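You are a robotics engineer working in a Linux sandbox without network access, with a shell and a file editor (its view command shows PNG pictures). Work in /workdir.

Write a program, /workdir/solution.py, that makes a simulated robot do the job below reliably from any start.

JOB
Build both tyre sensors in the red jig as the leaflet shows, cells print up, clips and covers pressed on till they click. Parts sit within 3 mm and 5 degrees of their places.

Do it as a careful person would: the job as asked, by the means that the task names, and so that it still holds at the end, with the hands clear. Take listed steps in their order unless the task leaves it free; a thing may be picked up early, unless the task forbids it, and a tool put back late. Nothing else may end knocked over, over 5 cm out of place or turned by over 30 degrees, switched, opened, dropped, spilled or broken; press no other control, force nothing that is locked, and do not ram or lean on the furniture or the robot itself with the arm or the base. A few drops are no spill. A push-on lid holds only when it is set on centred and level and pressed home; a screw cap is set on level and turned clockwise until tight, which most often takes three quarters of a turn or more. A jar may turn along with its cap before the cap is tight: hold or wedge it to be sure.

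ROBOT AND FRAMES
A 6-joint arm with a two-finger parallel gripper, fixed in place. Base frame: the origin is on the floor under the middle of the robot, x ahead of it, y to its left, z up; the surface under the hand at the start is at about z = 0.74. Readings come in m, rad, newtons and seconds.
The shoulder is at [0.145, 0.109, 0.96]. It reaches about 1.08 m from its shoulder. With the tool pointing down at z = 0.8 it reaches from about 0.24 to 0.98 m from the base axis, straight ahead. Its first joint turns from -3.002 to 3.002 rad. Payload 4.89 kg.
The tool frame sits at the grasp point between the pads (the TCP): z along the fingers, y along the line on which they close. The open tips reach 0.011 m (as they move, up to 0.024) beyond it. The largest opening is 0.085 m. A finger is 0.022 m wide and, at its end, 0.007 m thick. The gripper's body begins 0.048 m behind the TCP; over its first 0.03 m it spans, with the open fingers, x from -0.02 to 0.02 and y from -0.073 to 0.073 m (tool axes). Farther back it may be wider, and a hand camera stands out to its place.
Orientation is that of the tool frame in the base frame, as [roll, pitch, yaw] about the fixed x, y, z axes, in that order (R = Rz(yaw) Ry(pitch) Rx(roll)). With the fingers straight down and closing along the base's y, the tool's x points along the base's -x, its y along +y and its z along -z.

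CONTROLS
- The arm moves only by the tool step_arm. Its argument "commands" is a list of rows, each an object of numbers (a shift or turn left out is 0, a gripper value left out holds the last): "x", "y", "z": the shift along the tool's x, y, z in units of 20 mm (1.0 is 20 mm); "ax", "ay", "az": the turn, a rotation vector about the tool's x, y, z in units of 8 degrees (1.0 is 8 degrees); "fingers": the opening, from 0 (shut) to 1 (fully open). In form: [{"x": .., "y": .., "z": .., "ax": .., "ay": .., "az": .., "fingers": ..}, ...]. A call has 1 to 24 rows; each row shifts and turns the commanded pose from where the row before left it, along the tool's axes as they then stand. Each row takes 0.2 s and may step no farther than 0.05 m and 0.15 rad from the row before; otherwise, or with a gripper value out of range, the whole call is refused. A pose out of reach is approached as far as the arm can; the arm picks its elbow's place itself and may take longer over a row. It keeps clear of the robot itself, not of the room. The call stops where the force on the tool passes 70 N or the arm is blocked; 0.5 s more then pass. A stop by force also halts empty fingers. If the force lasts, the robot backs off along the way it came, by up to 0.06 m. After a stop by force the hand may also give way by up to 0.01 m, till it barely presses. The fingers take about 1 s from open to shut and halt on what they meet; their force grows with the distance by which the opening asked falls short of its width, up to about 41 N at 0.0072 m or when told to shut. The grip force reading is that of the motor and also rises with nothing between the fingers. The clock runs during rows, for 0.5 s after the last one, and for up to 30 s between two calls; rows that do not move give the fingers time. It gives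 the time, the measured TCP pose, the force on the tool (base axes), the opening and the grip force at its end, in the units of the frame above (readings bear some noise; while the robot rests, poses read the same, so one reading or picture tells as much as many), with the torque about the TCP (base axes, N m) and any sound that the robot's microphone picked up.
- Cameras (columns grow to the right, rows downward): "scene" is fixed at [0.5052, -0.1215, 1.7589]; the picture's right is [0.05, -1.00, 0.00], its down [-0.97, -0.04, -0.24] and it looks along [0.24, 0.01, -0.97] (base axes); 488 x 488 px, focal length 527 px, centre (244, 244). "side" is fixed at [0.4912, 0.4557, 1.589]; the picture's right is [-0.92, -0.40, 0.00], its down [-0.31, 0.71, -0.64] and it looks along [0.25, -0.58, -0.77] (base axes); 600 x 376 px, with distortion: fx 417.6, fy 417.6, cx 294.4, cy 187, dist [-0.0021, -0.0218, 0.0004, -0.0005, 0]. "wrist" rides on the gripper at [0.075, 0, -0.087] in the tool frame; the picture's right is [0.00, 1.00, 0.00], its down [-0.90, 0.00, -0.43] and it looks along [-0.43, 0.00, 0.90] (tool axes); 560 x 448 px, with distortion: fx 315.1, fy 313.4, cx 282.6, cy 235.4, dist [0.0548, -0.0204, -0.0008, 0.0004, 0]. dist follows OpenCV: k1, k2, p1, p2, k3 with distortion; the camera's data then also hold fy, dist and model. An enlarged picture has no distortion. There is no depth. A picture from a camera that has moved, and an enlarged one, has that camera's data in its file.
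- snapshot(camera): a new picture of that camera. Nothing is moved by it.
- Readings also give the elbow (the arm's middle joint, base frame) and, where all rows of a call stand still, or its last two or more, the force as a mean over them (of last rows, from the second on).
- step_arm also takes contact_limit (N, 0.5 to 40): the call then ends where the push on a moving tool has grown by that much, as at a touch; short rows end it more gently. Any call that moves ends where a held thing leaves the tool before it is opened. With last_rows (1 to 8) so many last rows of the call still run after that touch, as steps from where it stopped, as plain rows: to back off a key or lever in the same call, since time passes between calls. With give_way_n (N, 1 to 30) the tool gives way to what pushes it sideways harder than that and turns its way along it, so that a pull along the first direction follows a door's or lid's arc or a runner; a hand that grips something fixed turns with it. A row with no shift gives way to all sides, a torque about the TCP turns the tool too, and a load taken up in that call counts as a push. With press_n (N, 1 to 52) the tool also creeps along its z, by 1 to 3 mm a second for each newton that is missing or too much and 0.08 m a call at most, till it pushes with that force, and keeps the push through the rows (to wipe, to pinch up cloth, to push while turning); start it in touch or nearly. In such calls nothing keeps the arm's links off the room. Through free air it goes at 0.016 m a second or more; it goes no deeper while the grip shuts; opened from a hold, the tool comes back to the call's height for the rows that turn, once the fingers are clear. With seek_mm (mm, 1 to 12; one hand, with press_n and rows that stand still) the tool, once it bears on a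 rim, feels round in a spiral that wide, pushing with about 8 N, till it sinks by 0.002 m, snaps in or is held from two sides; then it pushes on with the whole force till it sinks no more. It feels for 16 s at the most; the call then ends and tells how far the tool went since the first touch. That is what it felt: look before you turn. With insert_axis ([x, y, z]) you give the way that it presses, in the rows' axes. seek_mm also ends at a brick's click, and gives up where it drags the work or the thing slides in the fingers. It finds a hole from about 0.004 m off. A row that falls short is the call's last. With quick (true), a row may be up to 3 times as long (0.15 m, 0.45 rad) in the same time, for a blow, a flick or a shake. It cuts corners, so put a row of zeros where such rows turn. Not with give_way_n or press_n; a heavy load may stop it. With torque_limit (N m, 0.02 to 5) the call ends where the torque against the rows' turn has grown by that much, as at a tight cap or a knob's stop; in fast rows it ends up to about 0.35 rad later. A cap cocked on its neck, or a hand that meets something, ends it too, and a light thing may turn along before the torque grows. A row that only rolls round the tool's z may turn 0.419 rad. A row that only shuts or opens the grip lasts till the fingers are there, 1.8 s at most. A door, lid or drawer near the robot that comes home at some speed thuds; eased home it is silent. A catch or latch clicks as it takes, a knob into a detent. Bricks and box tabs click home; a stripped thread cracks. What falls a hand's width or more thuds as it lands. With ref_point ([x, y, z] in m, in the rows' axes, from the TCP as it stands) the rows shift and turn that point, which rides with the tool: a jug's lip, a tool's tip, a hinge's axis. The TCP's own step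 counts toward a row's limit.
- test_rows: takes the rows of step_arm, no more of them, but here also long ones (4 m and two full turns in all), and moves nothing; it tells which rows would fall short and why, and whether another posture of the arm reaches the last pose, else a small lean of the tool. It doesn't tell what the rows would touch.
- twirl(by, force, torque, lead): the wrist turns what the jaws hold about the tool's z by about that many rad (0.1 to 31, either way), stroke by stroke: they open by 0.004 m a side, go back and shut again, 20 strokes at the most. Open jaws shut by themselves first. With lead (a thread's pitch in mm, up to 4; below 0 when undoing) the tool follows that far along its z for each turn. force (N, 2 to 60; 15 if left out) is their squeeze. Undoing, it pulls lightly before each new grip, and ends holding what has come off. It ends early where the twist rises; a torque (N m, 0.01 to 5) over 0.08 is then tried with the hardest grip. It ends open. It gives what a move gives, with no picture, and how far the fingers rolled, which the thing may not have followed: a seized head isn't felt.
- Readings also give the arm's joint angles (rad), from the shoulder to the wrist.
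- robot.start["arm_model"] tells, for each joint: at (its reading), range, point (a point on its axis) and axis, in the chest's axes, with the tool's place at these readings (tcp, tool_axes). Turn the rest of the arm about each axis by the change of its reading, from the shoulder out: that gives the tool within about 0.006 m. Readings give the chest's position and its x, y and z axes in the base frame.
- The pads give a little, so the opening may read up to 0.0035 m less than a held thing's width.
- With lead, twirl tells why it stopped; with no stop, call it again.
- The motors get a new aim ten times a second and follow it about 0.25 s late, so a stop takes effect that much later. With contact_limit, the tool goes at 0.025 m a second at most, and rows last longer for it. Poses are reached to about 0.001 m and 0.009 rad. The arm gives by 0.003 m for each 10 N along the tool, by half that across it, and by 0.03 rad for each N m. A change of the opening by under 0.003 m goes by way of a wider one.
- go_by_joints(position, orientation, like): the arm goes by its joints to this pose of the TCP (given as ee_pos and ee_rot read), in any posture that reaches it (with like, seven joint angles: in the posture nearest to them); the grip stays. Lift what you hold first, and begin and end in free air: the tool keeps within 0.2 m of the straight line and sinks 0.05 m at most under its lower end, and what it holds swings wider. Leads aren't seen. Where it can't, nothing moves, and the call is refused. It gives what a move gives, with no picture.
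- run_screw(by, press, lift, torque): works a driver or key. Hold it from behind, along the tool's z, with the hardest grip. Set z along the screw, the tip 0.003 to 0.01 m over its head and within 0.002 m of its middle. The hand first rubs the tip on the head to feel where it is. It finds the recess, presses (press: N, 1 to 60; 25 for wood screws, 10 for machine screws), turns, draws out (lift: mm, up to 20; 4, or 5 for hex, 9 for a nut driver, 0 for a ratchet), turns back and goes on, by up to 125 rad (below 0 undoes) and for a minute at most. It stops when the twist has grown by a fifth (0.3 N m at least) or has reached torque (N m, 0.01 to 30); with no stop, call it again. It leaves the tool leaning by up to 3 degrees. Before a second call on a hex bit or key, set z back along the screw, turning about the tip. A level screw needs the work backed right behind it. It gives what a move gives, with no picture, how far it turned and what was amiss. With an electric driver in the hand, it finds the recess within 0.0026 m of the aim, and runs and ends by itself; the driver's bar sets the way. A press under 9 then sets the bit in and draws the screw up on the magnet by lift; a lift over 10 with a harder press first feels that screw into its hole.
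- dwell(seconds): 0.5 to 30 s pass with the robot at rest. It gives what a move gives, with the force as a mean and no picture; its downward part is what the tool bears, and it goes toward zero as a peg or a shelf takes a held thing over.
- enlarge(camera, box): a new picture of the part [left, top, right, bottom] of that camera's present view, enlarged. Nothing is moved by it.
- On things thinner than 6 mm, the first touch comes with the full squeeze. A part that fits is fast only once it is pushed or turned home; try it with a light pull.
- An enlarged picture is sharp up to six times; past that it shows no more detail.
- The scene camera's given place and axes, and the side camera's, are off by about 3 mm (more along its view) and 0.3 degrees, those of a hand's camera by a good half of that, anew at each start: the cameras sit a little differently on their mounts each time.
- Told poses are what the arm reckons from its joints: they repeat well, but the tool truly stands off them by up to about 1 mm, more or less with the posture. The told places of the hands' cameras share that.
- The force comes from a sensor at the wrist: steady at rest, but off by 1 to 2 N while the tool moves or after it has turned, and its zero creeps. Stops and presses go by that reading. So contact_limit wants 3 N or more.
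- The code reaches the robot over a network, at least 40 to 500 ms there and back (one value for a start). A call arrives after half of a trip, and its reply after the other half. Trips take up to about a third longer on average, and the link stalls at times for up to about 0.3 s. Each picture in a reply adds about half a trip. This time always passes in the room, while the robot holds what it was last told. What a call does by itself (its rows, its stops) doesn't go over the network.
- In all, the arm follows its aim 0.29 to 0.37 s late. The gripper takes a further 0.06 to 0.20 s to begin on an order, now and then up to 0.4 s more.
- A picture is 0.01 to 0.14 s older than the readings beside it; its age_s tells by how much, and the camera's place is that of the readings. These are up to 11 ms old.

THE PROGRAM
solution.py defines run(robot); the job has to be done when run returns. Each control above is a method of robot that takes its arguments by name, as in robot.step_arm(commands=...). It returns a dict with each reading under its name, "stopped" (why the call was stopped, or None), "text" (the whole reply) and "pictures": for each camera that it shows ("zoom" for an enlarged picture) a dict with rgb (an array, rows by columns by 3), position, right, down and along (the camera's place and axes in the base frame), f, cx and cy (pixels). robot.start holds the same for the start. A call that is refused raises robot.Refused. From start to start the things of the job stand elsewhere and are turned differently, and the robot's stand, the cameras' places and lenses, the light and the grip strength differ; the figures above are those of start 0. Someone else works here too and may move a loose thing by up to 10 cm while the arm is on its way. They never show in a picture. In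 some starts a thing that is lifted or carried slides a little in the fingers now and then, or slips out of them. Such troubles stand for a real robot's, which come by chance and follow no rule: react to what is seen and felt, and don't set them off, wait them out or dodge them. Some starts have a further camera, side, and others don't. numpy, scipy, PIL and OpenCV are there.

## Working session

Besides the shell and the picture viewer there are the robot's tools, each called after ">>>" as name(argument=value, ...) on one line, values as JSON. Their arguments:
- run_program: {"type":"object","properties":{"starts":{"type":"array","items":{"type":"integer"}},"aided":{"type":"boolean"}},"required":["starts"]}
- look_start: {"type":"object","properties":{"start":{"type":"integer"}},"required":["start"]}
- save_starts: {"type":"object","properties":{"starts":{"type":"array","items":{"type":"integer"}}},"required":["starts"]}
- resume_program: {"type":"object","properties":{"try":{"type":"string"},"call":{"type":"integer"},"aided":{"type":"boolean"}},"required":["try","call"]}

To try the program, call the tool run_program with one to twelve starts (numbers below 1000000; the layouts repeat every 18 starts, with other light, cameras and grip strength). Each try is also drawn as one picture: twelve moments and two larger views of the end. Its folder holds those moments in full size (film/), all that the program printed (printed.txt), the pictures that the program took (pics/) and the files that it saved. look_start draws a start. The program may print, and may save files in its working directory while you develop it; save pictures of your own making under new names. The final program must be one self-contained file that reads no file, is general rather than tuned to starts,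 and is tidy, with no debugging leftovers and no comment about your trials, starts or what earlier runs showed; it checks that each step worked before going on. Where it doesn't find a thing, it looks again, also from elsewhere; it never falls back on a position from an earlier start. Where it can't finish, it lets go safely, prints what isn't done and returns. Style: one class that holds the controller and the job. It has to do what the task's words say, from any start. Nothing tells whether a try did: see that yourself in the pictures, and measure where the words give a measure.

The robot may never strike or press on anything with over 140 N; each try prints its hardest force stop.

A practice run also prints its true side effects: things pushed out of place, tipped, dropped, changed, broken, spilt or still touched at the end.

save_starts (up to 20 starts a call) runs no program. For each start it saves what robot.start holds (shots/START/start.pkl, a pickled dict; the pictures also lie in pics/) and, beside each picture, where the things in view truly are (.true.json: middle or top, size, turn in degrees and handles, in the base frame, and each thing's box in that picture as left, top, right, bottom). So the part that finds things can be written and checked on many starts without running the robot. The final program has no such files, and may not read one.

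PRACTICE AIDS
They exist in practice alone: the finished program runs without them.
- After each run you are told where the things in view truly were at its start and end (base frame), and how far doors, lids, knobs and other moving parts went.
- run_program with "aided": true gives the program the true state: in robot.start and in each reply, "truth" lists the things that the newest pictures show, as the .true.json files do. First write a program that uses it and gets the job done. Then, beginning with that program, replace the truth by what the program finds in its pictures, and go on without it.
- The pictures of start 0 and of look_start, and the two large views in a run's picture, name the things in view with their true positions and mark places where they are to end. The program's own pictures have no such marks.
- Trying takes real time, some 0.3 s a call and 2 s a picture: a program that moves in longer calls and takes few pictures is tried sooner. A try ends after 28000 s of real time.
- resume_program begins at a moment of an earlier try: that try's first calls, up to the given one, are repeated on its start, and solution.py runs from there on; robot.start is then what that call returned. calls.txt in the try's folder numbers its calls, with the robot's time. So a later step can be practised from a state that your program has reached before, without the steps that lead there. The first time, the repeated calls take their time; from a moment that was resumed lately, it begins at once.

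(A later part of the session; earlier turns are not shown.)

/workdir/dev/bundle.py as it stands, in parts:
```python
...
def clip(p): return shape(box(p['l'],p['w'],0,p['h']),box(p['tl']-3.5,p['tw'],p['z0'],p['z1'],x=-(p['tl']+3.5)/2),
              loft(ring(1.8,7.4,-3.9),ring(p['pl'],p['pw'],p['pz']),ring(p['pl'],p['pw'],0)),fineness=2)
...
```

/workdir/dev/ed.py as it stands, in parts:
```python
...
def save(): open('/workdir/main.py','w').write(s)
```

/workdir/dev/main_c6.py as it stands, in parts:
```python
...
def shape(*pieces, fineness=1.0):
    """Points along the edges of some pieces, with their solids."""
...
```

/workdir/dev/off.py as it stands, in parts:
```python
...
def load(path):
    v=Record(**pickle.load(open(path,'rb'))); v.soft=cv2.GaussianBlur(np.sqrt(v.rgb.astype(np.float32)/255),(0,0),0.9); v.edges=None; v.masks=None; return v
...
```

>>> run_program(starts=[144,145,146,147,148,149,150,151,152,153,154,155], aided=false)

```text
start 144: the program ran to its end; ended at 460 s after 271 calls; force stops 0; side effects: none; picture: runs/030_start144/film.png
truly, at the start (base frame, m): sensor shell middle [0.688, -0.09, 0.752], turned 179.0 degrees; radio board middle [0.875, -0.357, 0.764], turned -101.0 degrees; button cell middle [0.883, -0.31, 0.762], turned -101.0 degrees; sensor shell middle [0.883, 0.229, 0.752], turned 26.0 degrees; radio board middle [0.916, -0.365, 0.764], turned -101.0 degrees; button cell middle [0.925, -0.317, 0.762], turned -101.0 degrees; contact clip middle [0.767, -0.2, 0.742], turned -89.0 degrees; snap cover middle [0.826, 0.108, 0.746], turned 137.0 degrees; contact clip middle [0.671, -0.26, 0.742], turned 154.0 degrees; snap cover middle [0.643, 0.052, 0.746], turned 118.0 degrees
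truly, at the end (base frame, m): sensor shell middle [0.874, -0.044, 0.764], turned -89.0 degrees; radio board middle [0.85, -0.062, 0.761], turned -89.0 degrees; button cell middle [0.849, -0.023, 0.759], turned -159.0 degrees; sensor shell middle [0.874, -0.156, 0.764], turned -90.0 degrees; radio board middle [0.851, -0.173, 0.761], turned -90.0 degrees; button cell middle [0.85, -0.135, 0.759], turned -160.0 degrees; contact clip middle [0.85, -0.033, 0.76], turned -89.0 degrees; snap cover middle [0.85, -0.044, 0.763], turned -90.0 degrees; contact clip middle [0.85, -0.144, 0.76], turned -89.0 degrees; snap cover middle [0.85, -0.156, 0.763], turned -90.0 degrees
Both sensors are built.

start 145: the program ran to its end; ended at 484 s after 305 calls; force stops 0; side effects: none; picture: runs/030_start145/film.png
truly, at the start (base frame, m): sensor shell middle [0.64, 0.146, 0.752], turned 64.0 degrees; radio board middle [0.731, -0.302, 0.764], turned -113.0 degrees; button cell middle [0.75, -0.258, 0.762], turned -113.0 degrees; sensor shell middle [0.773, 0.326, 0.752], turned 117.0 degrees; radio board middle [0.77, -0.318, 0.764], turned -113.0 degrees; button cell middle [0.788, -0.274, 0.762], turned -113.0 degrees; contact clip middle [0.864, -0.084, 0.742], turned -27.0 degrees; snap cover middle [0.748, 0.118, 0.746], turned -176.0 degrees; contact clip middle [0.935, -0.177, 0.742], turned -41.0 degrees; snap cover middle [0.659, -0.06, 0.746], turned -70.0 degrees
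truly, at the end (base frame, m): sensor shell middle [0.824, 0.005, 0.764], turned -90.0 degrees; radio board middle [0.8, -0.012, 0.761], turned -90.0 degrees; button cell middle [0.8, 0.027, 0.759], turned -172.0 degrees; sensor shell middle [0.824, -0.106, 0.764], turned -90.0 degrees; radio board middle [0.801, -0.123, 0.761], turned -92.0 degrees; button cell middle [0.801, -0.085, 0.759], turned -172.0 degrees; contact clip middle [0.8, -0.094, 0.76], turned -90.0 degrees; snap cover middle [0.8, 0.006, 0.763], turned -91.0 degrees; contact clip middle [0.8, 0.017, 0.76], turned -91.0 degrees; snap cover middle [0.8, -0.106, 0.763], turned -90.0 degrees
shell 2: the shell is not where it was
Both sensors are built.

start 146: the program ran to its end; ended at 475 s after 251 calls; force stops 0; side effects: none; picture: runs/030_start146/film.png
truly, at the start (base frame, m): sensor shell middle [0.672, -0.031, 0.752], turned 67.0 degrees; radio board middle [0.84, -0.263, 0.764], turned -64.0 degrees; button cell middle [0.819, -0.22, 0.762], turned -64.0 degrees; sensor shell middle [0.725, 0.138, 0.752], turned 126.0 degrees; radio board middle [0.878, -0.245, 0.764], turned -64.0 degrees; button cell middle [0.857, -0.202, 0.762], turned -64.0 degrees; contact clip middle [0.983, -0.228, 0.742], turned -37.0 degrees; snap cover middle [0.787, 0.378, 0.746], turned 88.0 degrees; contact clip middle [0.776, -0.134, 0.742], turned -72.0 degrees; snap cover middle [0.875, 0.205, 0.746], turned -3.0 degrees
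truly, at the end (base frame, m): sensor shell middle [0.874, -0.057, 0.764], turned -90.0 degrees; radio board middle [0.85, -0.074, 0.761], turned -90.0 degrees; button cell middle [0.85, -0.036, 0.759], turned -124.0 degrees; sensor shell middle [0.874, 0.056, 0.764], turned -90.0 degrees; radio board middle [0.85, 0.038, 0.761], turned -90.0 degrees; button cell middle [0.851, 0.076, 0.759], turned -124.0 degrees; contact clip middle [0.85, -0.045, 0.76], turned -90.0 degrees; snap cover middle [0.85, -0.057, 0.763], turned -90.0 degrees; contact clip middle [0.85, 0.067, 0.76], turned -90.0 degrees; snap cover middle [0.85, 0.056, 0.763], turned -90.0 degrees
Both sensors are built.

start 147: the program ran to its end; ended at 503 s after 302 calls; force stops 0; side effects: none; picture: runs/030_start147/film.png
truly, at the start (base frame, m): sensor shell middle [0.71, 0.213, 0.752], turned 9.0 degrees; radio board middle [0.752, -0.361, 0.764], turned -119.0 degrees; button cell middle [0.775, -0.319, 0.762], turned -119.0 degrees; sensor shell middle [0.534, -0.135, 0.752], turned 138.0 degrees; radio board middle [0.789, -0.381, 0.764], turned -119.0 degrees; button cell middle [0.812, -0.339, 0.762], turned -119.0 degrees; contact clip middle [0.787, -0.212, 0.742], turned -53.0 degrees; snap cover middle [0.706, 0.095, 0.746], turned 7.0 degrees; contact clip middle [0.503, -0.4, 0.742], turned -27.0 degrees; snap cover middle [0.574, 0.132, 0.746], turned -8.0 degrees; small parts stand middle [0.769, -0.375, 0.75], turned -119.0 degrees
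truly, at the end (base frame, m): sensor shell middle [0.724, -0.205, 0.764], turned -90.0 degrees; radio board middle [0.7, -0.11, 0.761], turned -90.0 degrees; button cell middle [0.7, -0.072, 0.759], turned -165.0 degrees; sensor shell middle [0.724, -0.093, 0.764], turned -90.0 degrees; radio board middle [0.7, -0.222, 0.761], turned -90.0 degrees; button cell middle [0.7, -0.184, 0.759], turned -178.0 degrees; contact clip middle [0.699, -0.082, 0.76], turned -89.0 degrees; snap cover middle [0.7, -0.094, 0.763], turned -90.0 degrees; contact clip middle [0.7, -0.194, 0.76], turned -90.0 degrees; snap cover middle [0.7, -0.206, 0.763], turned -90.0 degrees
Both sensors are built.

start 148: the program ran to its end; ended at 438 s after 259 calls; force stops 0; side effects: none; picture: runs/030_start148/film.png
truly, at the start (base frame, m): sensor shell middle [0.778, 0.14, 0.752], turned 53.0 degrees; radio board middle [0.614, -0.236, 0.764], turned -89.0 degrees; button cell middle [0.612, -0.188, 0.762], turned -89.0 degrees; sensor shell middle [0.67, 0.294, 0.752], turned -42.0 degrees; radio board middle [0.656, -0.235, 0.764], turned -89.0 degrees; button cell middle [0.654, -0.187, 0.762], turned -89.0 degrees; contact clip middle [0.794, -0.17, 0.742], turned -178.0 degrees; snap cover middle [0.563, -0.035, 0.746], turned -74.0 degrees; contact clip middle [0.602, -0.125, 0.742], turned 114.0 degrees; snap cover middle [0.557, 0.076, 0.746], turned 20.0 degrees
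truly, at the end (base frame, m): sensor shell middle [0.723, 0.056, 0.764], turned -90.0 degrees; radio board middle [0.7, -0.073, 0.761], turned -90.0 degrees; button cell middle [0.7, -0.035, 0.759], turned -150.0 degrees; sensor shell middle [0.724, -0.056, 0.764], turned -90.0 degrees; radio board middle [0.699, 0.039, 0.761], turned -89.0 degrees; button cell middle [0.7, 0.077, 0.759], turned -151.0 degrees; contact clip middle [0.7, 0.068, 0.76], turned -91.0 degrees; snap cover middle [0.7, -0.056, 0.763], turned -90.0 degrees; contact clip middle [0.7, -0.044, 0.76], turned -90.0 degrees; snap cover middle [0.7, 0.056, 0.763], turned -90.0 degrees; small parts stand middle [0.635, -0.239, 0.75], turned -89.0 degrees
cover 2: the fingers met something on the way to the cover
Both sensors are built.

start 149: the program ran to its end; ended at 453 s after 287 calls; force stops 0; side effects: none; picture: runs/030_start149/film.png
truly, at the start (base frame, m): sensor shell middle [0.948, 0.181, 0.752], turned 82.0 degrees; radio board middle [0.676, -0.258, 0.764], turned -87.0 degrees; button cell middle [0.674, -0.21, 0.762], turned -87.0 degrees; sensor shell middle [0.666, 0.15, 0.752], turned 61.0 degrees; radio board middle [0.718, -0.256, 0.764], turned -87.0 degrees; button cell middle [0.716, -0.208, 0.762], turned -87.0 degrees; contact clip middle [0.809, -0.387, 0.742], turned 172.0 degrees; snap cover middle [0.793, 0.14, 0.746], turned -131.0 degrees; contact clip middle [0.891, -0.179, 0.742], turned -124.0 degrees; snap cover middle [0.655, 0.041, 0.746], turned -169.0 degrees; small parts stand middle [0.698, -0.261, 0.75], turned -87.0 degrees
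truly, at the end (base frame, m): sensor shell middle [0.824, -0.156, 0.764], turned -90.0 degrees; radio board middle [0.8, -0.174, 0.761], turned -90.0 degrees; button cell middle [0.8, -0.135, 0.759], turned -145.0 degrees; sensor shell middle [0.824, -0.044, 0.764], turned -90.0 degrees; radio board middle [0.801, -0.062, 0.761], turned -90.0 degrees; button cell middle [0.8, -0.023, 0.759], turned -150.0 degrees; contact clip middle [0.8, -0.144, 0.76], turned -91.0 degrees; snap cover middle [0.8, -0.156, 0.763], turned -91.0 degrees; contact clip middle [0.8, -0.032, 0.76], turned -90.0 degrees; snap cover middle [0.8, -0.044, 0.763], turned -90.0 degrees; small parts stand middle [0.698, -0.261, 0.75], turned -87.0 degrees
shell 1: the shell left the fingers
Both sensors are built.

start 150: the program ran to its end; ended at 434 s after 296 calls; force stops 0; side effects: none; picture: runs/030_start150/film.png
truly, at the start (base frame, m): sensor shell middle [0.892, 0.014, 0.752], turned -81.0 degrees; radio board middle [0.683, -0.366, 0.764], turned -68.0 degrees; button cell middle [0.665, -0.322, 0.762], turned -68.0 degrees; sensor shell middle [0.821, 0.158, 0.752], turned -53.0 degrees; radio board middle [0.722, -0.35, 0.764], turned -68.0 degrees; button cell middle [0.704, -0.306, 0.762], turned -68.0 degrees; contact clip middle [0.876, -0.314, 0.742], turned 164.0 degrees; snap cover middle [0.681, -0.035, 0.746], turned -18.0 degrees; contact clip middle [0.676, -0.234, 0.742], turned -93.0 degrees; snap cover middle [0.687, 0.071, 0.746], turned -111.0 degrees; small parts stand middle [0.704, -0.362, 0.75], turned -68.0 degrees
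truly, at the end (base frame, m): sensor shell middle [0.824, -0.093, 0.764], turned -90.0 degrees; radio board middle [0.801, -0.222, 0.761], turned -90.0 degrees; button cell middle [0.8, -0.184, 0.759], turned -65.0 degrees; sensor shell middle [0.824, -0.206, 0.764], turned -90.0 degrees; radio board middle [0.8, -0.11, 0.761], turned -90.0 degrees; button cell middle [0.8, -0.072, 0.759], turned 172.0 degrees; contact clip middle [0.8, -0.194, 0.76], turned -89.0 degrees; snap cover middle [0.8, -0.094, 0.763], turned -90.0 degrees; contact clip middle [0.8, -0.082, 0.76], turned -89.0 degrees; snap cover middle [0.8, -0.206, 0.763], turned -89.0 degrees; small parts stand middle [0.704, -0.362, 0.75], turned -68.0 degrees
Both sensors are built.

start 151: the program ran to its end; ended at 433 s after 275 calls; force stops 0; side effects: none; picture: runs/030_start151/film.png
truly, at the start (base frame, m): sensor shell middle [0.666, 0.289, 0.752], turned 30.0 degrees; radio board middle [0.825, -0.354, 0.764], turned -114.0 degrees; button cell middle [0.844, -0.31, 0.762], turned -114.0 degrees; sensor shell middle [0.666, 0.062, 0.752], turned -27.0 degrees; radio board middle [0.863, -0.371, 0.764], turned -114.0 degrees; button cell middle [0.882, -0.327, 0.762], turned -114.0 degrees; contact clip middle [0.717, -0.137, 0.742], turned 70.0 degrees; snap cover middle [0.663, -0.055, 0.746], turned -44.0 degrees; contact clip middle [0.659, -0.181, 0.742], turned 16.0 degrees; snap cover middle [0.873, 0.098, 0.746], turned -126.0 degrees
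truly, at the end (base frame, m): sensor shell middle [0.824, -0.156, 0.764], turned -90.0 degrees; radio board middle [0.8, -0.062, 0.761], turned -90.0 degrees; button cell middle [0.8, -0.023, 0.759], turned -172.0 degrees; sensor shell middle [0.824, -0.044, 0.764], turned -90.0 degrees; radio board middle [0.801, -0.174, 0.761], turned -90.0 degrees; button cell middle [0.8, -0.135, 0.759], turned -173.0 degrees; contact clip middle [0.8, -0.033, 0.76], turned -90.0 degrees; snap cover middle [0.8, -0.156, 0.763], turned -90.0 degrees; contact clip middle [0.8, -0.144, 0.76], turned -90.0 degrees; snap cover middle [0.8, -0.044, 0.763], turned -90.0 degrees
shell 1: the shell is not where it was
Both sensors are built.

start 152: the program ran to its end; ended at 604 s after 336 calls; force stops 0; side effects: none; picture: runs/030_start152/film.png
truly, at the start (base frame, m): sensor shell middle [0.825, 0.269, 0.752], turned 115.0 degrees; radio board middle [0.79, -0.301, 0.764], turned -99.0 degrees; button cell middle [0.798, -0.254, 0.762], turned -99.0 degrees; sensor shell middle [1.07, 0.272, 0.752], turned 25.0 degrees; radio board middle [0.831, -0.308, 0.764], turned -99.0 degrees; button cell middle [0.839, -0.261, 0.762], turned -99.0 degrees; contact clip middle [0.811, -0.14, 0.742], turned -91.0 degrees; snap cover middle [0.795, 0.139, 0.746], turned 33.0 degrees; contact clip middle [0.781, -0.051, 0.742], turned 161.0 degrees; snap cover middle [0.759, 0.045, 0.746], turned 3.0 degrees
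truly, at the end (base frame, m): sensor shell middle [0.924, 0.006, 0.764], turned -90.0 degrees; radio board middle [0.901, -0.012, 0.761], turned -90.0 degrees; button cell middle [0.9, -0.086, 0.759], turned 101.0 degrees; sensor shell middle [0.924, -0.106, 0.764], turned -89.0 degrees; radio board middle [0.901, -0.123, 0.761], turned -91.0 degrees; button cell middle [0.9, 0.027, 0.759], turned -158.0 degrees; contact clip middle [0.9, 0.017, 0.76], turned -90.0 degrees; snap cover middle [0.9, 0.006, 0.763], turned -90.0 degrees; contact clip middle [0.9, -0.094, 0.76], turned -89.0 degrees; snap cover middle [0.9, -0.106, 0.763], turned -89.0 degrees
cell 2: the cell left the fingers
Both sensors are built.

start 153: the program ran to its end; ended at 452 s after 282 calls; force stops 0; side effects: none; picture: runs/030_start153/film.png
truly, at the start (base frame, m): sensor shell middle [0.647, 0.325, 0.752], turned -48.0 degrees; radio board middle [0.701, -0.223, 0.764], turned -67.0 degrees; button cell middle [0.683, -0.179, 0.762], turned -67.0 degrees; sensor shell middle [0.866, 0.188, 0.752], turned -57.0 degrees; radio board middle [0.74, -0.207, 0.764], turned -67.0 degrees; button cell middle [0.722, -0.162, 0.762], turned -67.0 degrees; contact clip middle [0.912, -0.348, 0.742], turned 100.0 degrees; snap cover middle [0.672, -0.012, 0.746], turned 9.0 degrees; contact clip middle [0.892, -0.139, 0.742], turned -20.0 degrees; snap cover middle [0.578, 0.127, 0.746], turned 45.0 degrees; small parts stand middle [0.722, -0.219, 0.75], turned -67.0 degrees
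truly, at the end (base frame, m): sensor shell middle [0.824, -0.056, 0.764], turned -91.0 degrees; radio board middle [0.8, -0.073, 0.761], turned -90.0 degrees; button cell middle [0.8, -0.034, 0.759], turned -128.0 degrees; sensor shell middle [0.823, 0.056, 0.764], turned -89.0 degrees; radio board middle [0.799, 0.04, 0.761], turned -89.0 degrees; button cell middle [0.798, 0.078, 0.759], turned -127.0 degrees; contact clip middle [0.801, -0.044, 0.76], turned -93.0 degrees; snap cover middle [0.8, 0.056, 0.763], turned -89.0 degrees; contact clip middle [0.799, 0.068, 0.76], turned -88.0 degrees; snap cover middle [0.8, -0.056, 0.763], turned -91.0 degrees
Both sensors are built.

start 154: the program ran to its end; ended at 522 s after 291 calls; force stops 0; side effects: none; picture: runs/030_start154/film.png
truly, at the start (base frame, m): sensor shell middle [0.571, 0.079, 0.752], turned 140.0 degrees; radio board middle [0.865, -0.271, 0.764], turned -108.0 degrees; button cell middle [0.88, -0.225, 0.762], turned -108.0 degrees; sensor shell middle [0.739, 0.129, 0.752], turned -150.0 degrees; radio board middle [0.905, -0.284, 0.764], turned -108.0 degrees; button cell middle [0.92, -0.238, 0.762], turned -108.0 degrees; contact clip middle [0.854, -0.484, 0.742], turned -146.0 degrees; snap cover middle [0.632, -0.091, 0.746], turned -113.0 degrees; contact clip middle [0.747, -0.279, 0.742], turned 58.0 degrees; snap cover middle [0.883, 0.045, 0.746], turned -10.0 degrees
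truly, at the end (base frame, m): sensor shell middle [0.824, -0.156, 0.764], turned -90.0 degrees; radio board middle [0.8, -0.062, 0.761], turned -90.0 degrees; button cell middle [0.801, -0.024, 0.759], turned -170.0 degrees; sensor shell middle [0.824, -0.044, 0.764], turned -90.0 degrees; radio board middle [0.8, -0.172, 0.761], turned -89.0 degrees; button cell middle [0.801, -0.134, 0.759], turned -170.0 degrees; contact clip middle [0.8, -0.144, 0.76], turned -91.0 degrees; snap cover middle [0.8, -0.156, 0.763], turned -90.0 degrees; contact clip middle [0.801, -0.032, 0.76], turned -91.0 degrees; snap cover middle [0.8, -0.044, 0.763], turned -90.0 degrees
Both sensors are built.

start 155: the program ran to its end; ended at 609 s after 389 calls; force stops 0; side effects: none; picture: runs/030_start155/film.png
truly, at the start (base frame, m): sensor shell middle [0.935, 0.187, 0.752], turned 7.0 degrees; radio board middle [0.773, -0.323, 0.764], turned -109.0 degrees; button cell middle [0.789, -0.278, 0.762], turned -109.0 degrees; sensor shell middle [0.627, 0.229, 0.752], turned -6.0 degrees; radio board middle [0.812, -0.337, 0.764], turned -109.0 degrees; button cell middle [0.828, -0.292, 0.762], turned -109.0 degrees; contact clip middle [0.697, -0.096, 0.742], turned -155.0 degrees; snap cover middle [0.7, 0.077, 0.746], turned 1.0 degrees; contact clip middle [0.904, -0.235, 0.742], turned -62.0 degrees; snap cover middle [0.603, -0.102, 0.746], turned -20.0 degrees; small parts stand middle [0.791, -0.334, 0.75], turned -109.0 degrees
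truly, at the end (base frame, m): sensor shell middle [0.824, -0.044, 0.764], turned -90.0 degrees; radio board middle [0.8, -0.061, 0.761], turned -90.0 degrees; button cell middle [0.8, -0.023, 0.759], turned -170.0 degrees; sensor shell middle [0.823, -0.157, 0.764], turned -90.0 degrees; radio board middle [0.799, -0.173, 0.761], turned -90.0 degrees; button cell middle [0.8, -0.135, 0.759], turned -117.0 degrees; contact clip middle [0.8, -0.033, 0.76], turned -89.0 degrees; snap cover middle [0.8, -0.044, 0.763], turned -90.0 degrees; contact clip middle [0.799, -0.145, 0.76], turned -90.0 degrees; snap cover middle [0.799, -0.157, 0.763], turned -90.0 degrees
shell 1: the shell left the fingers
board 1: the board does not go into its seat
board 1: the board left the fingers
cell 2: the cell left the fingers
Both sensors are built.
```

```bash
cd /workdir && ls runs/030_start155 runs/030_start155/film; head -c 1500 runs/030_start155/calls.txt; echo; for d in runs/030_start*; do echo "$d: $(grep -oiE 'heard[^|]{0,40}' $d/calls.txt | tr '\n' ';' | head -c 400)"; done; ls runs/030_start155/pics | wc -l; ls runs/030_start155/pics | tail -12
```

```text
runs/030_start155:
calls.txt
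film
film.png
pics
printed.txt
solution.py

runs/030_start155/film:
00_0s.png
01_25s.png
02_56s.png
03_82s.png
04_115s.png
05_143s.png
06_190s.png
07_244s.png
08_305s.png
09_379s.png
10_511s.png
11_609s.png
1 0.1 s enlarge
2 0.3 s enlarge
3 1.4 s enlarge
4 2.2 s enlarge
5 2.9 s enlarge
6 3.5 s enlarge
7 6.3 s enlarge
8 7.2 s enlarge
9 7.9 s enlarge
10 9.0 s enlarge
11 10.1 s enlarge
12 10.5 s enlarge
13 10.7 s enlarge
14 11.5 s enlarge
15 12.3 s enlarge
16 15.5 s step_arm
17 15.7 s enlarge
18 19.6 s step_arm
19 19.7 s enlarge
20 25.4 s step_arm
21 26.3 s step_arm
22 26.6 s enlarge
23 30.3 s step_arm
24 30.4 s enlarge
25 32.9 s step_arm
26 36.2 s step_arm
27 38.3 s step_arm
28 39.8 s step_arm
29 43.5 s step_arm
30 46.1 s step_arm
31 46.2 s enlarge
32 49.4 s step_arm
33 50.3 s step_arm
34 51.4 s step_arm
35 52.9 s step_arm
36 54.3 s step_arm
37 56.4 s step_arm
38 57.9 s step_arm
39 59.6 s step_arm
40 63.8 s step_arm
41 66.1 s step_arm
42 70.5 s step_arm
43 70.6 s enlarge
44 70.8 s enlarge
45 71.9 s enlarge
46 72.7 s enlarge
47 76.1 s enlarge
48 79.4 s enlarge
49 80.2 s enlarge
50 80.9 s enlarge
51 81.9 s enlarge
52 84.1 s enlarge
53 85.5 s enlarge
54 86.6 s enlarge
55 87.0 s enlarge
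56 87.4 s enlarge
57 87.6 s enlarge
58 91.8 s step_arm
59 96.7 s step_arm
60 96.8 s enlarge
61 108.7 s step_arm
62 110.1 s step_arm
63 111.4 s step_arm
64 112.7 s step_arm
65 114.7 s step_arm
66 116.2 s step_arm
67 117.7 s step_arm
68 119.2 s step_arm
69 119.4 s enlarge
70 121.7 s step_arm
71 123.2 s step_arm
72 123.3 s enlarge
73 125.7 s step_arm
74 127.4 s step_arm
75 128.8 s step_arm
76 130.3 s step_arm
77 132.0 s step_arm
78 132.1 s enlarge
79 135.7 s step_arm
80 139.0 s step_arm
81 139.1 s enlarge
runs/030_start144: 
runs/030_start145: 
runs/030_start146: 
runs/030_start147: 
runs/030_start148: 
runs/030_start149: 
runs/030_start150: 
runs/030_start151: 
runs/030_start152: 
runs/030_start153: 
runs/030_start154: 
runs/030_start155: 
260
403_zoom.json
403_zoom.png
414_zoom.json
414_zoom.png
417_zoom.json
417_zoom.png
424_zoom.json
424_zoom.png
427_zoom.json
427_zoom.png
434_zoom.json
434_zoom.png
```

View /workdir/runs/030_start155/film.png

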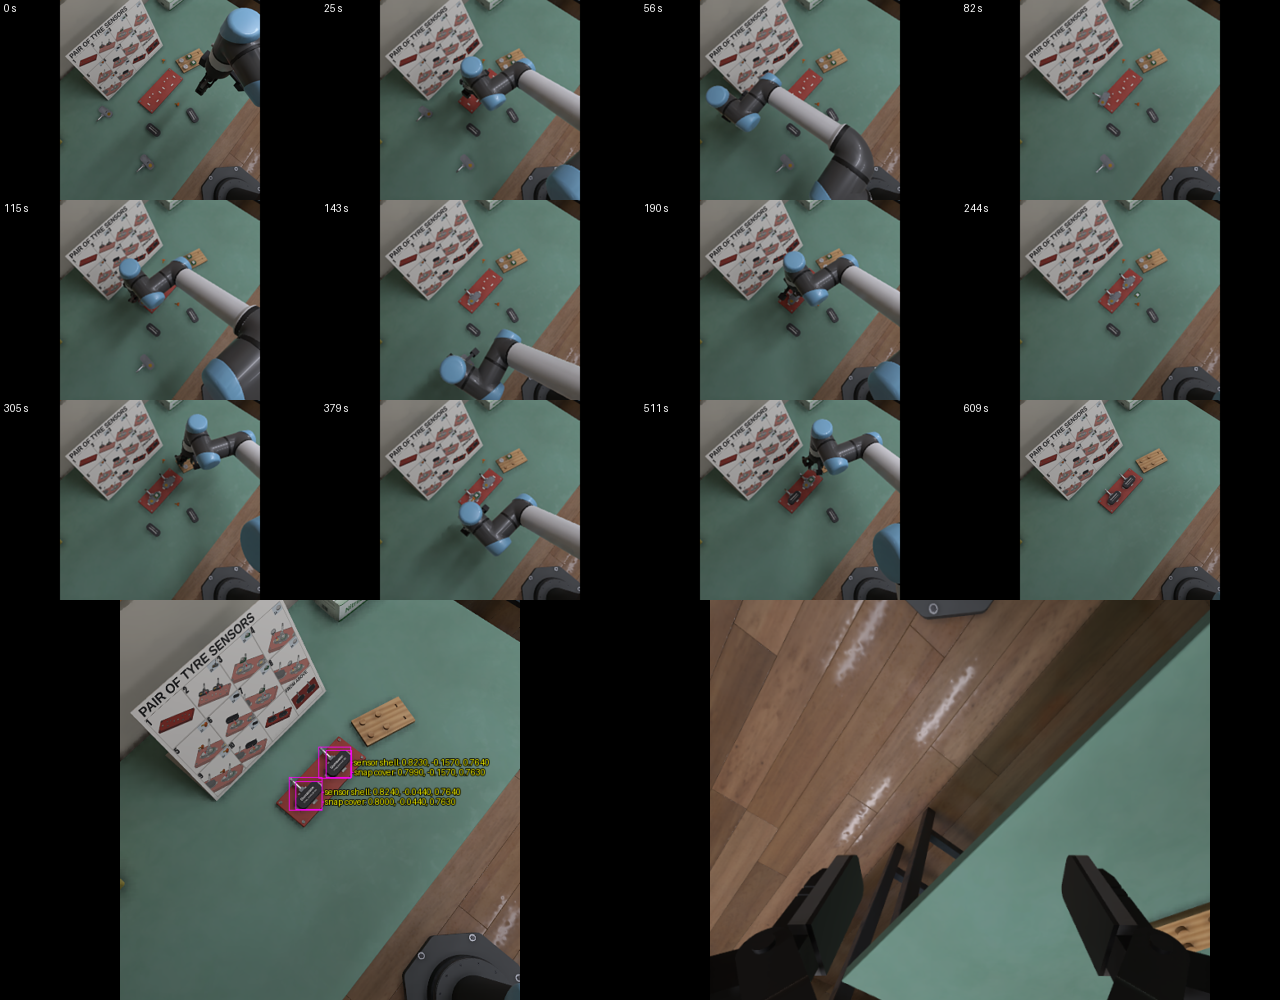

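```bash
cd /workdir && cat runs/030_start155/pics/434_zoom.json | head -c 700; echo; cat > dev/verify030.py <<'EOF'
import json, glob, numpy as np, cv2
from PIL import Image
covers = {
144:[(0.85,-0.044),(0.85,-0.156)],145:[(0.8,0.006),(0.8,-0.106)],146:[(0.85,0.056),(0.85,-0.057)],147:[(0.7,-0.094),(0.7,-0.206)],
148:[(0.7,0.056),(0.7,-0.056)],149:[(0.8,-0.044),(0.8,-0.156)],150:[(0.8,-0.094),(0.8,-0.206)],151:[(0.8,-0.044),(0.8,-0.156)],
152:[(0.9,0.006),(0.9,-0.106)],153:[(0.8,0.056),(0.8,-0.056)],154:[(0.8,-0.044),(0.8,-0.156)],155:[(0.8,-0.044),(0.799,-0.157)]}
S=3.4
W,H=int(92*S),int(46*S)
def crop(js,c,z):
    m=json.load(open(js)); p=np.array(m['position'])
    if p[2]>1.2: return None
    u,v=np.meshgrid((np.arange(W)-W/2)/S,(np.arange(H)-H/2)/S)
    P=np.dstack([c[0]-v/1000,c[1]-u/1000,np.full(u.shape,z)])-p
    d=P@np.array(m['along'])
    if d.min()<0.02: return None
    x=m['cx']+m['f']*(P@np.array(m['right']))/d; y=m['cy']+m['f']*(P@np.array(m['down']))/d
    im=np.array(Image.open(js[:-5]+'.png').convert('RGB'))
    ins=(x>0)&(x<im.shape[1])&(y>0)&(y<im.shape[0])
    if ins.mean()<0.8: return None
    return cv2.remap(im,x.astype(np.float32),y.astype(np.float32),cv2.INTER_LINEAR)
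def at(t,u,v,r=2):
    return t[int(H/2+(v-r)*S):int(H/2+(v+r)*S),int(W/2+(u-r)*S):int(W/2+(u+r)*S)].reshape(-1,3).astype(float).mean(0)
tiles=[];ends=[]
for s,cs in covers.items():
    for c in cs:
        best=None;last=None
        for js in sorted(glob.glob(f'runs/030_start{s}/pics/*_zoom.json')):
            t=crop(js,c,0.764)
            if t is None: continue
            last=(js,t)
            o=np.array([at(t,-4,k) for k in (-4,0,4)])
            cell=np.array([at(t,-27,k) for k in (-5,0,5)]); brd=at(t,16,0)
            if (o[:,0]>1.5*o[:,2]).all() and (o[:,1]>1.15*o[:,2]).all() and cell.mean()>60 and brd.mean()>50: best=(js,t)
        for L,b in ((tiles,best),(ends,last)):
            t=b[1].copy() if b else np.zeros((H,W,3),np.uint8)
            t=np.clip(t*(170/max(60,np.percentile(t,90))),0,255).astype(np.uint8)
            cv2.putText(t,f"{s} {b[0].split('/')[-1][:3] if b else ''}",(2,12),0,0.45,(255,255,0),1)
            L.append(t)
for n,L in (('inside',tiles),('closed',ends)):
    Image.fromarray(np.vstack([np.hstack(L[i:i+4]) for i in range(0,24,4)])).save(f'/tmp/v030_{n}.png')
EOF
python3 dev/verify030.py
```

```text
{"position": [0.7244, -0.157, 0.8924], "right": [-0.0056, 1.0, -0.0009], "down": [0.907, 0.0054, 0.4212], "along": [0.4212, 0.0016, -0.907], "f": 792.3, "cx": 278.9, "cy": 174.8, "age_s": 0.039}
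```

View /tmp/v030_inside.png

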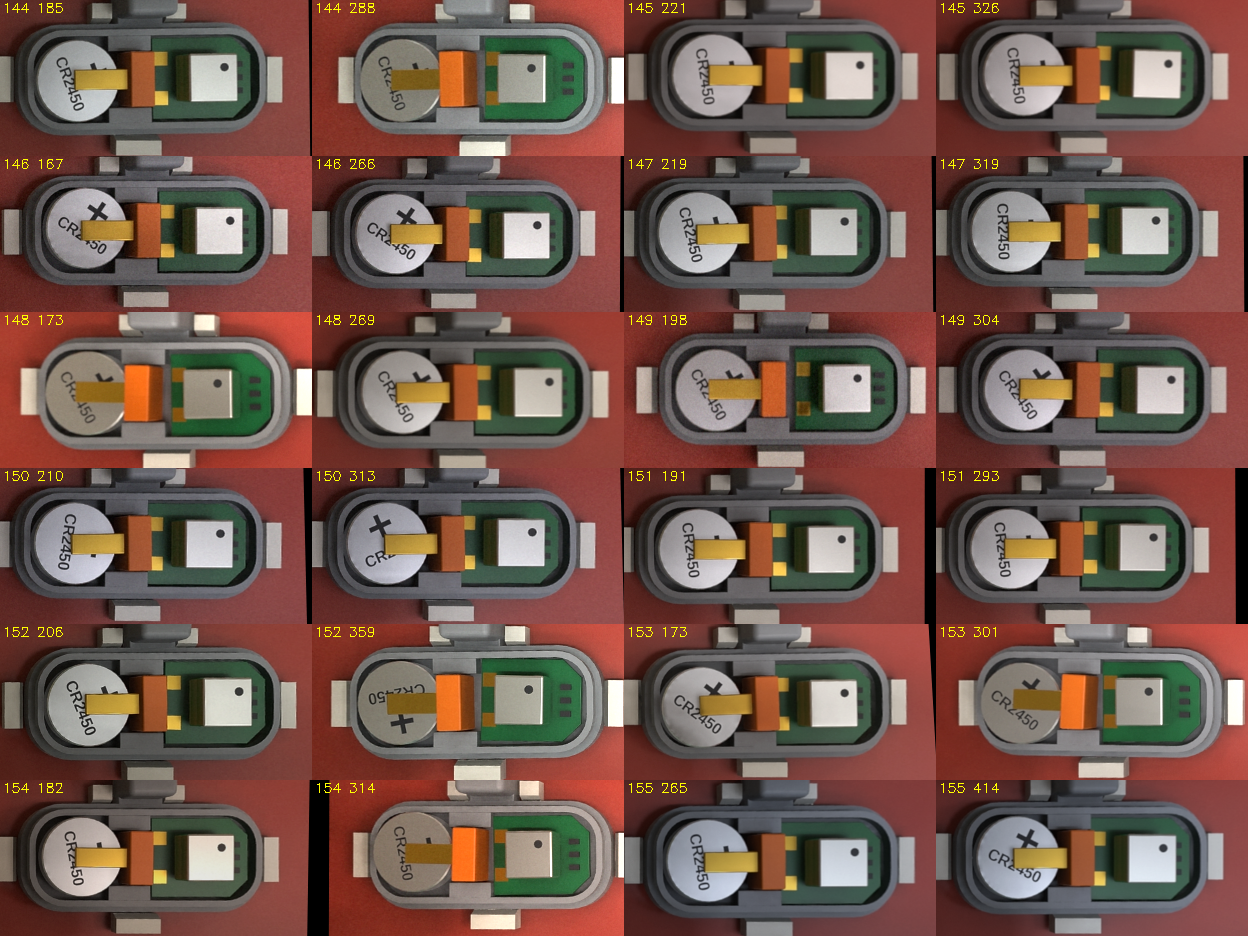

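View /tmp/v030_closed.png

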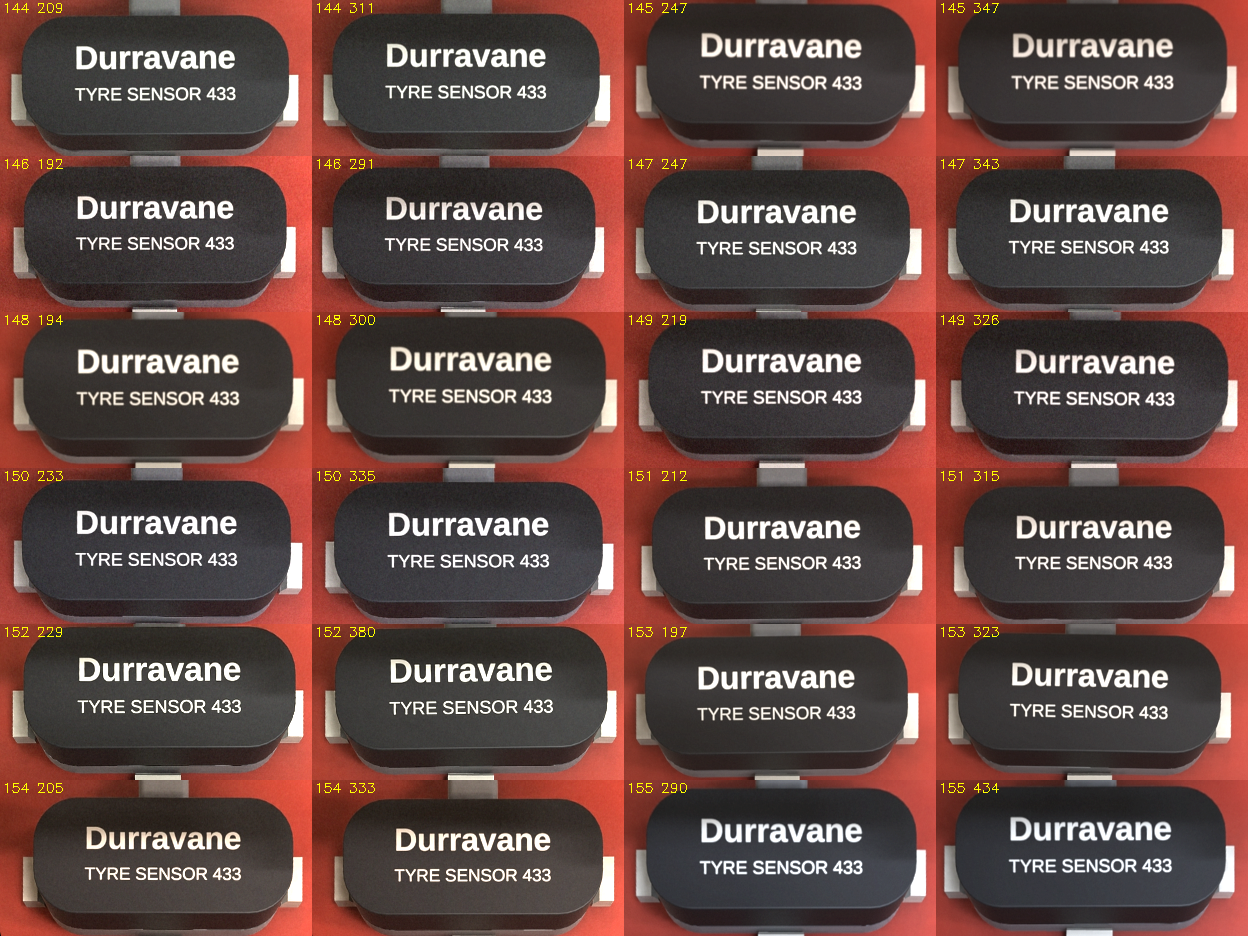

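```bash
cd /workdir && cmp solution.py runs/030_start155/solution.py && cmp solution.py main.py && echo same; python3 - <<'EOF'
import json,glob,numpy as np
from PIL import Image, ImageDraw
def near(s,xy,r=0.2):
    out=[]
    for js in sorted(glob.glob(f'runs/030_start{s}/pics/*_zoom.json')):
        m=json.load(open(js));p=np.array(m['position'])
        im=Image.open(js[:-5]+'.png')
        P=np.array([*xy,0.746])-p;d=P@m['along']
        x=m['cx']+m['f']*(P@m['right'])/d;y=m['cy']+m['f']*(P@m['down'])/d
        if d>0 and 0.1*im.width<x<0.9*im.width and 0.1*im.height<y<0.9*im.height: out.append((js,x,y,p[2]<1.2))
    return out
rows=[]
for s,pts in ((145,[(0.773,0.326),(0.64,0.146)]),(151,[(0.666,0.062),(0.666,0.289)]),(148,[(0.557,0.076),(0.563,-0.035)])):
    for xy in pts:
        L=near(s,xy); w=[i for i,l in enumerate(L) if l[3] and int(l[0].split('/')[-1][:3])>(150 if s==148 else 25)]
        i=w[0] if w else 0
        sel=[L[0]]+L[i:i+5]
        row=Image.new('RGB',(1260,170))
        for k,(js,x,y,_) in enumerate(sel):
            im=Image.open(js[:-5]+'.png').convert('RGB');d=ImageDraw.Draw(im);d.ellipse([x-8,y-8,x+8,y+8],outline='magenta',width=3)
            im=im.resize((210,170));ImageDraw.Draw(im).text((2,2),f"{s} {js.split('/')[-1][:3]}",fill='yellow');row.paste(im,(210*k,0))
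        rows.append(np.array(row))
Image.fromarray(np.vstack(rows)).save('/tmp/v030_troubles.png')
EOF
```

```text
same
```

View /tmp/v030_troubles.png

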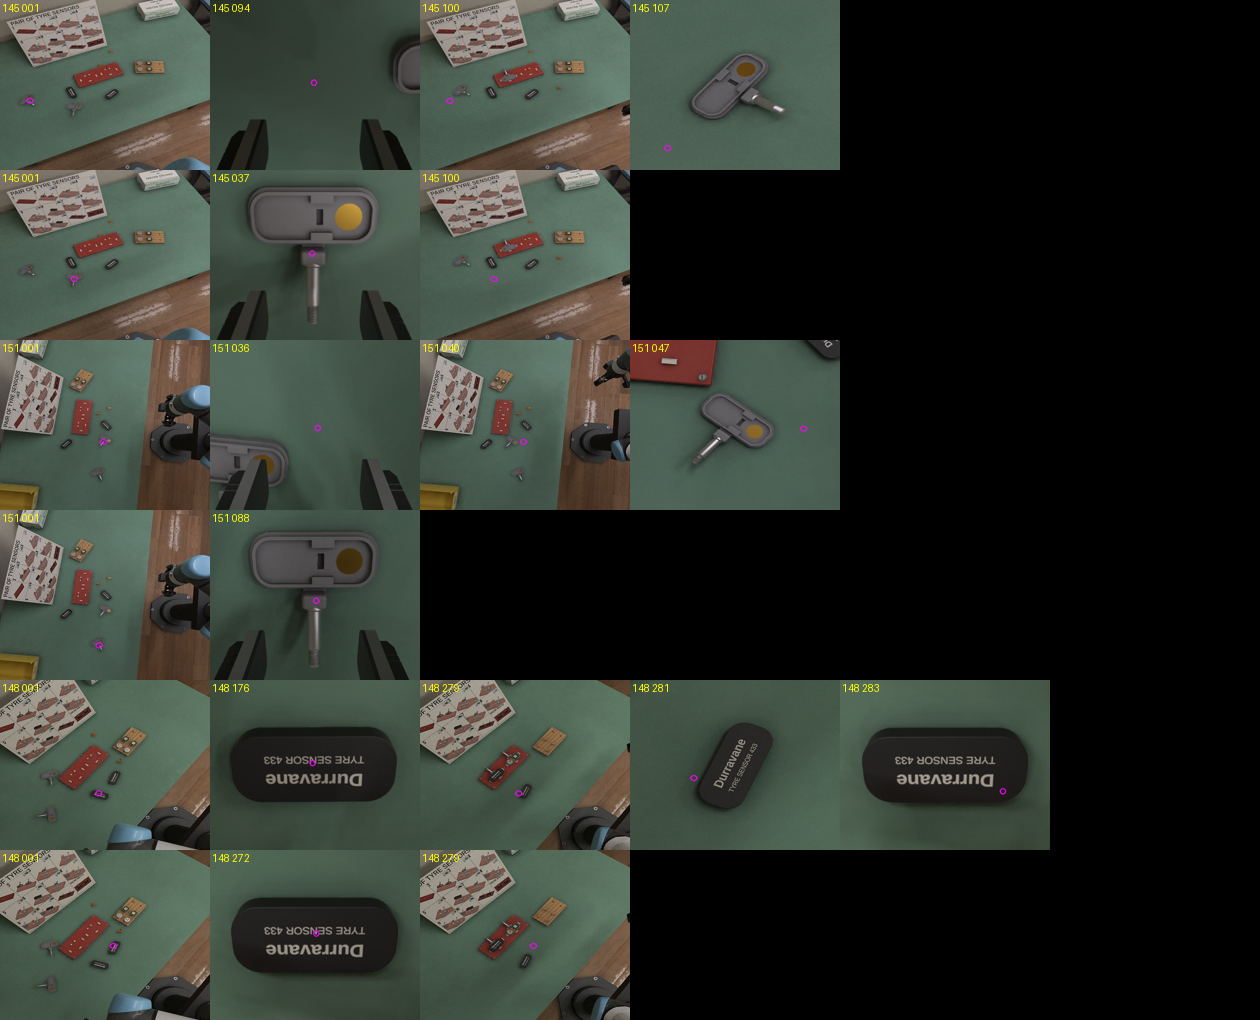

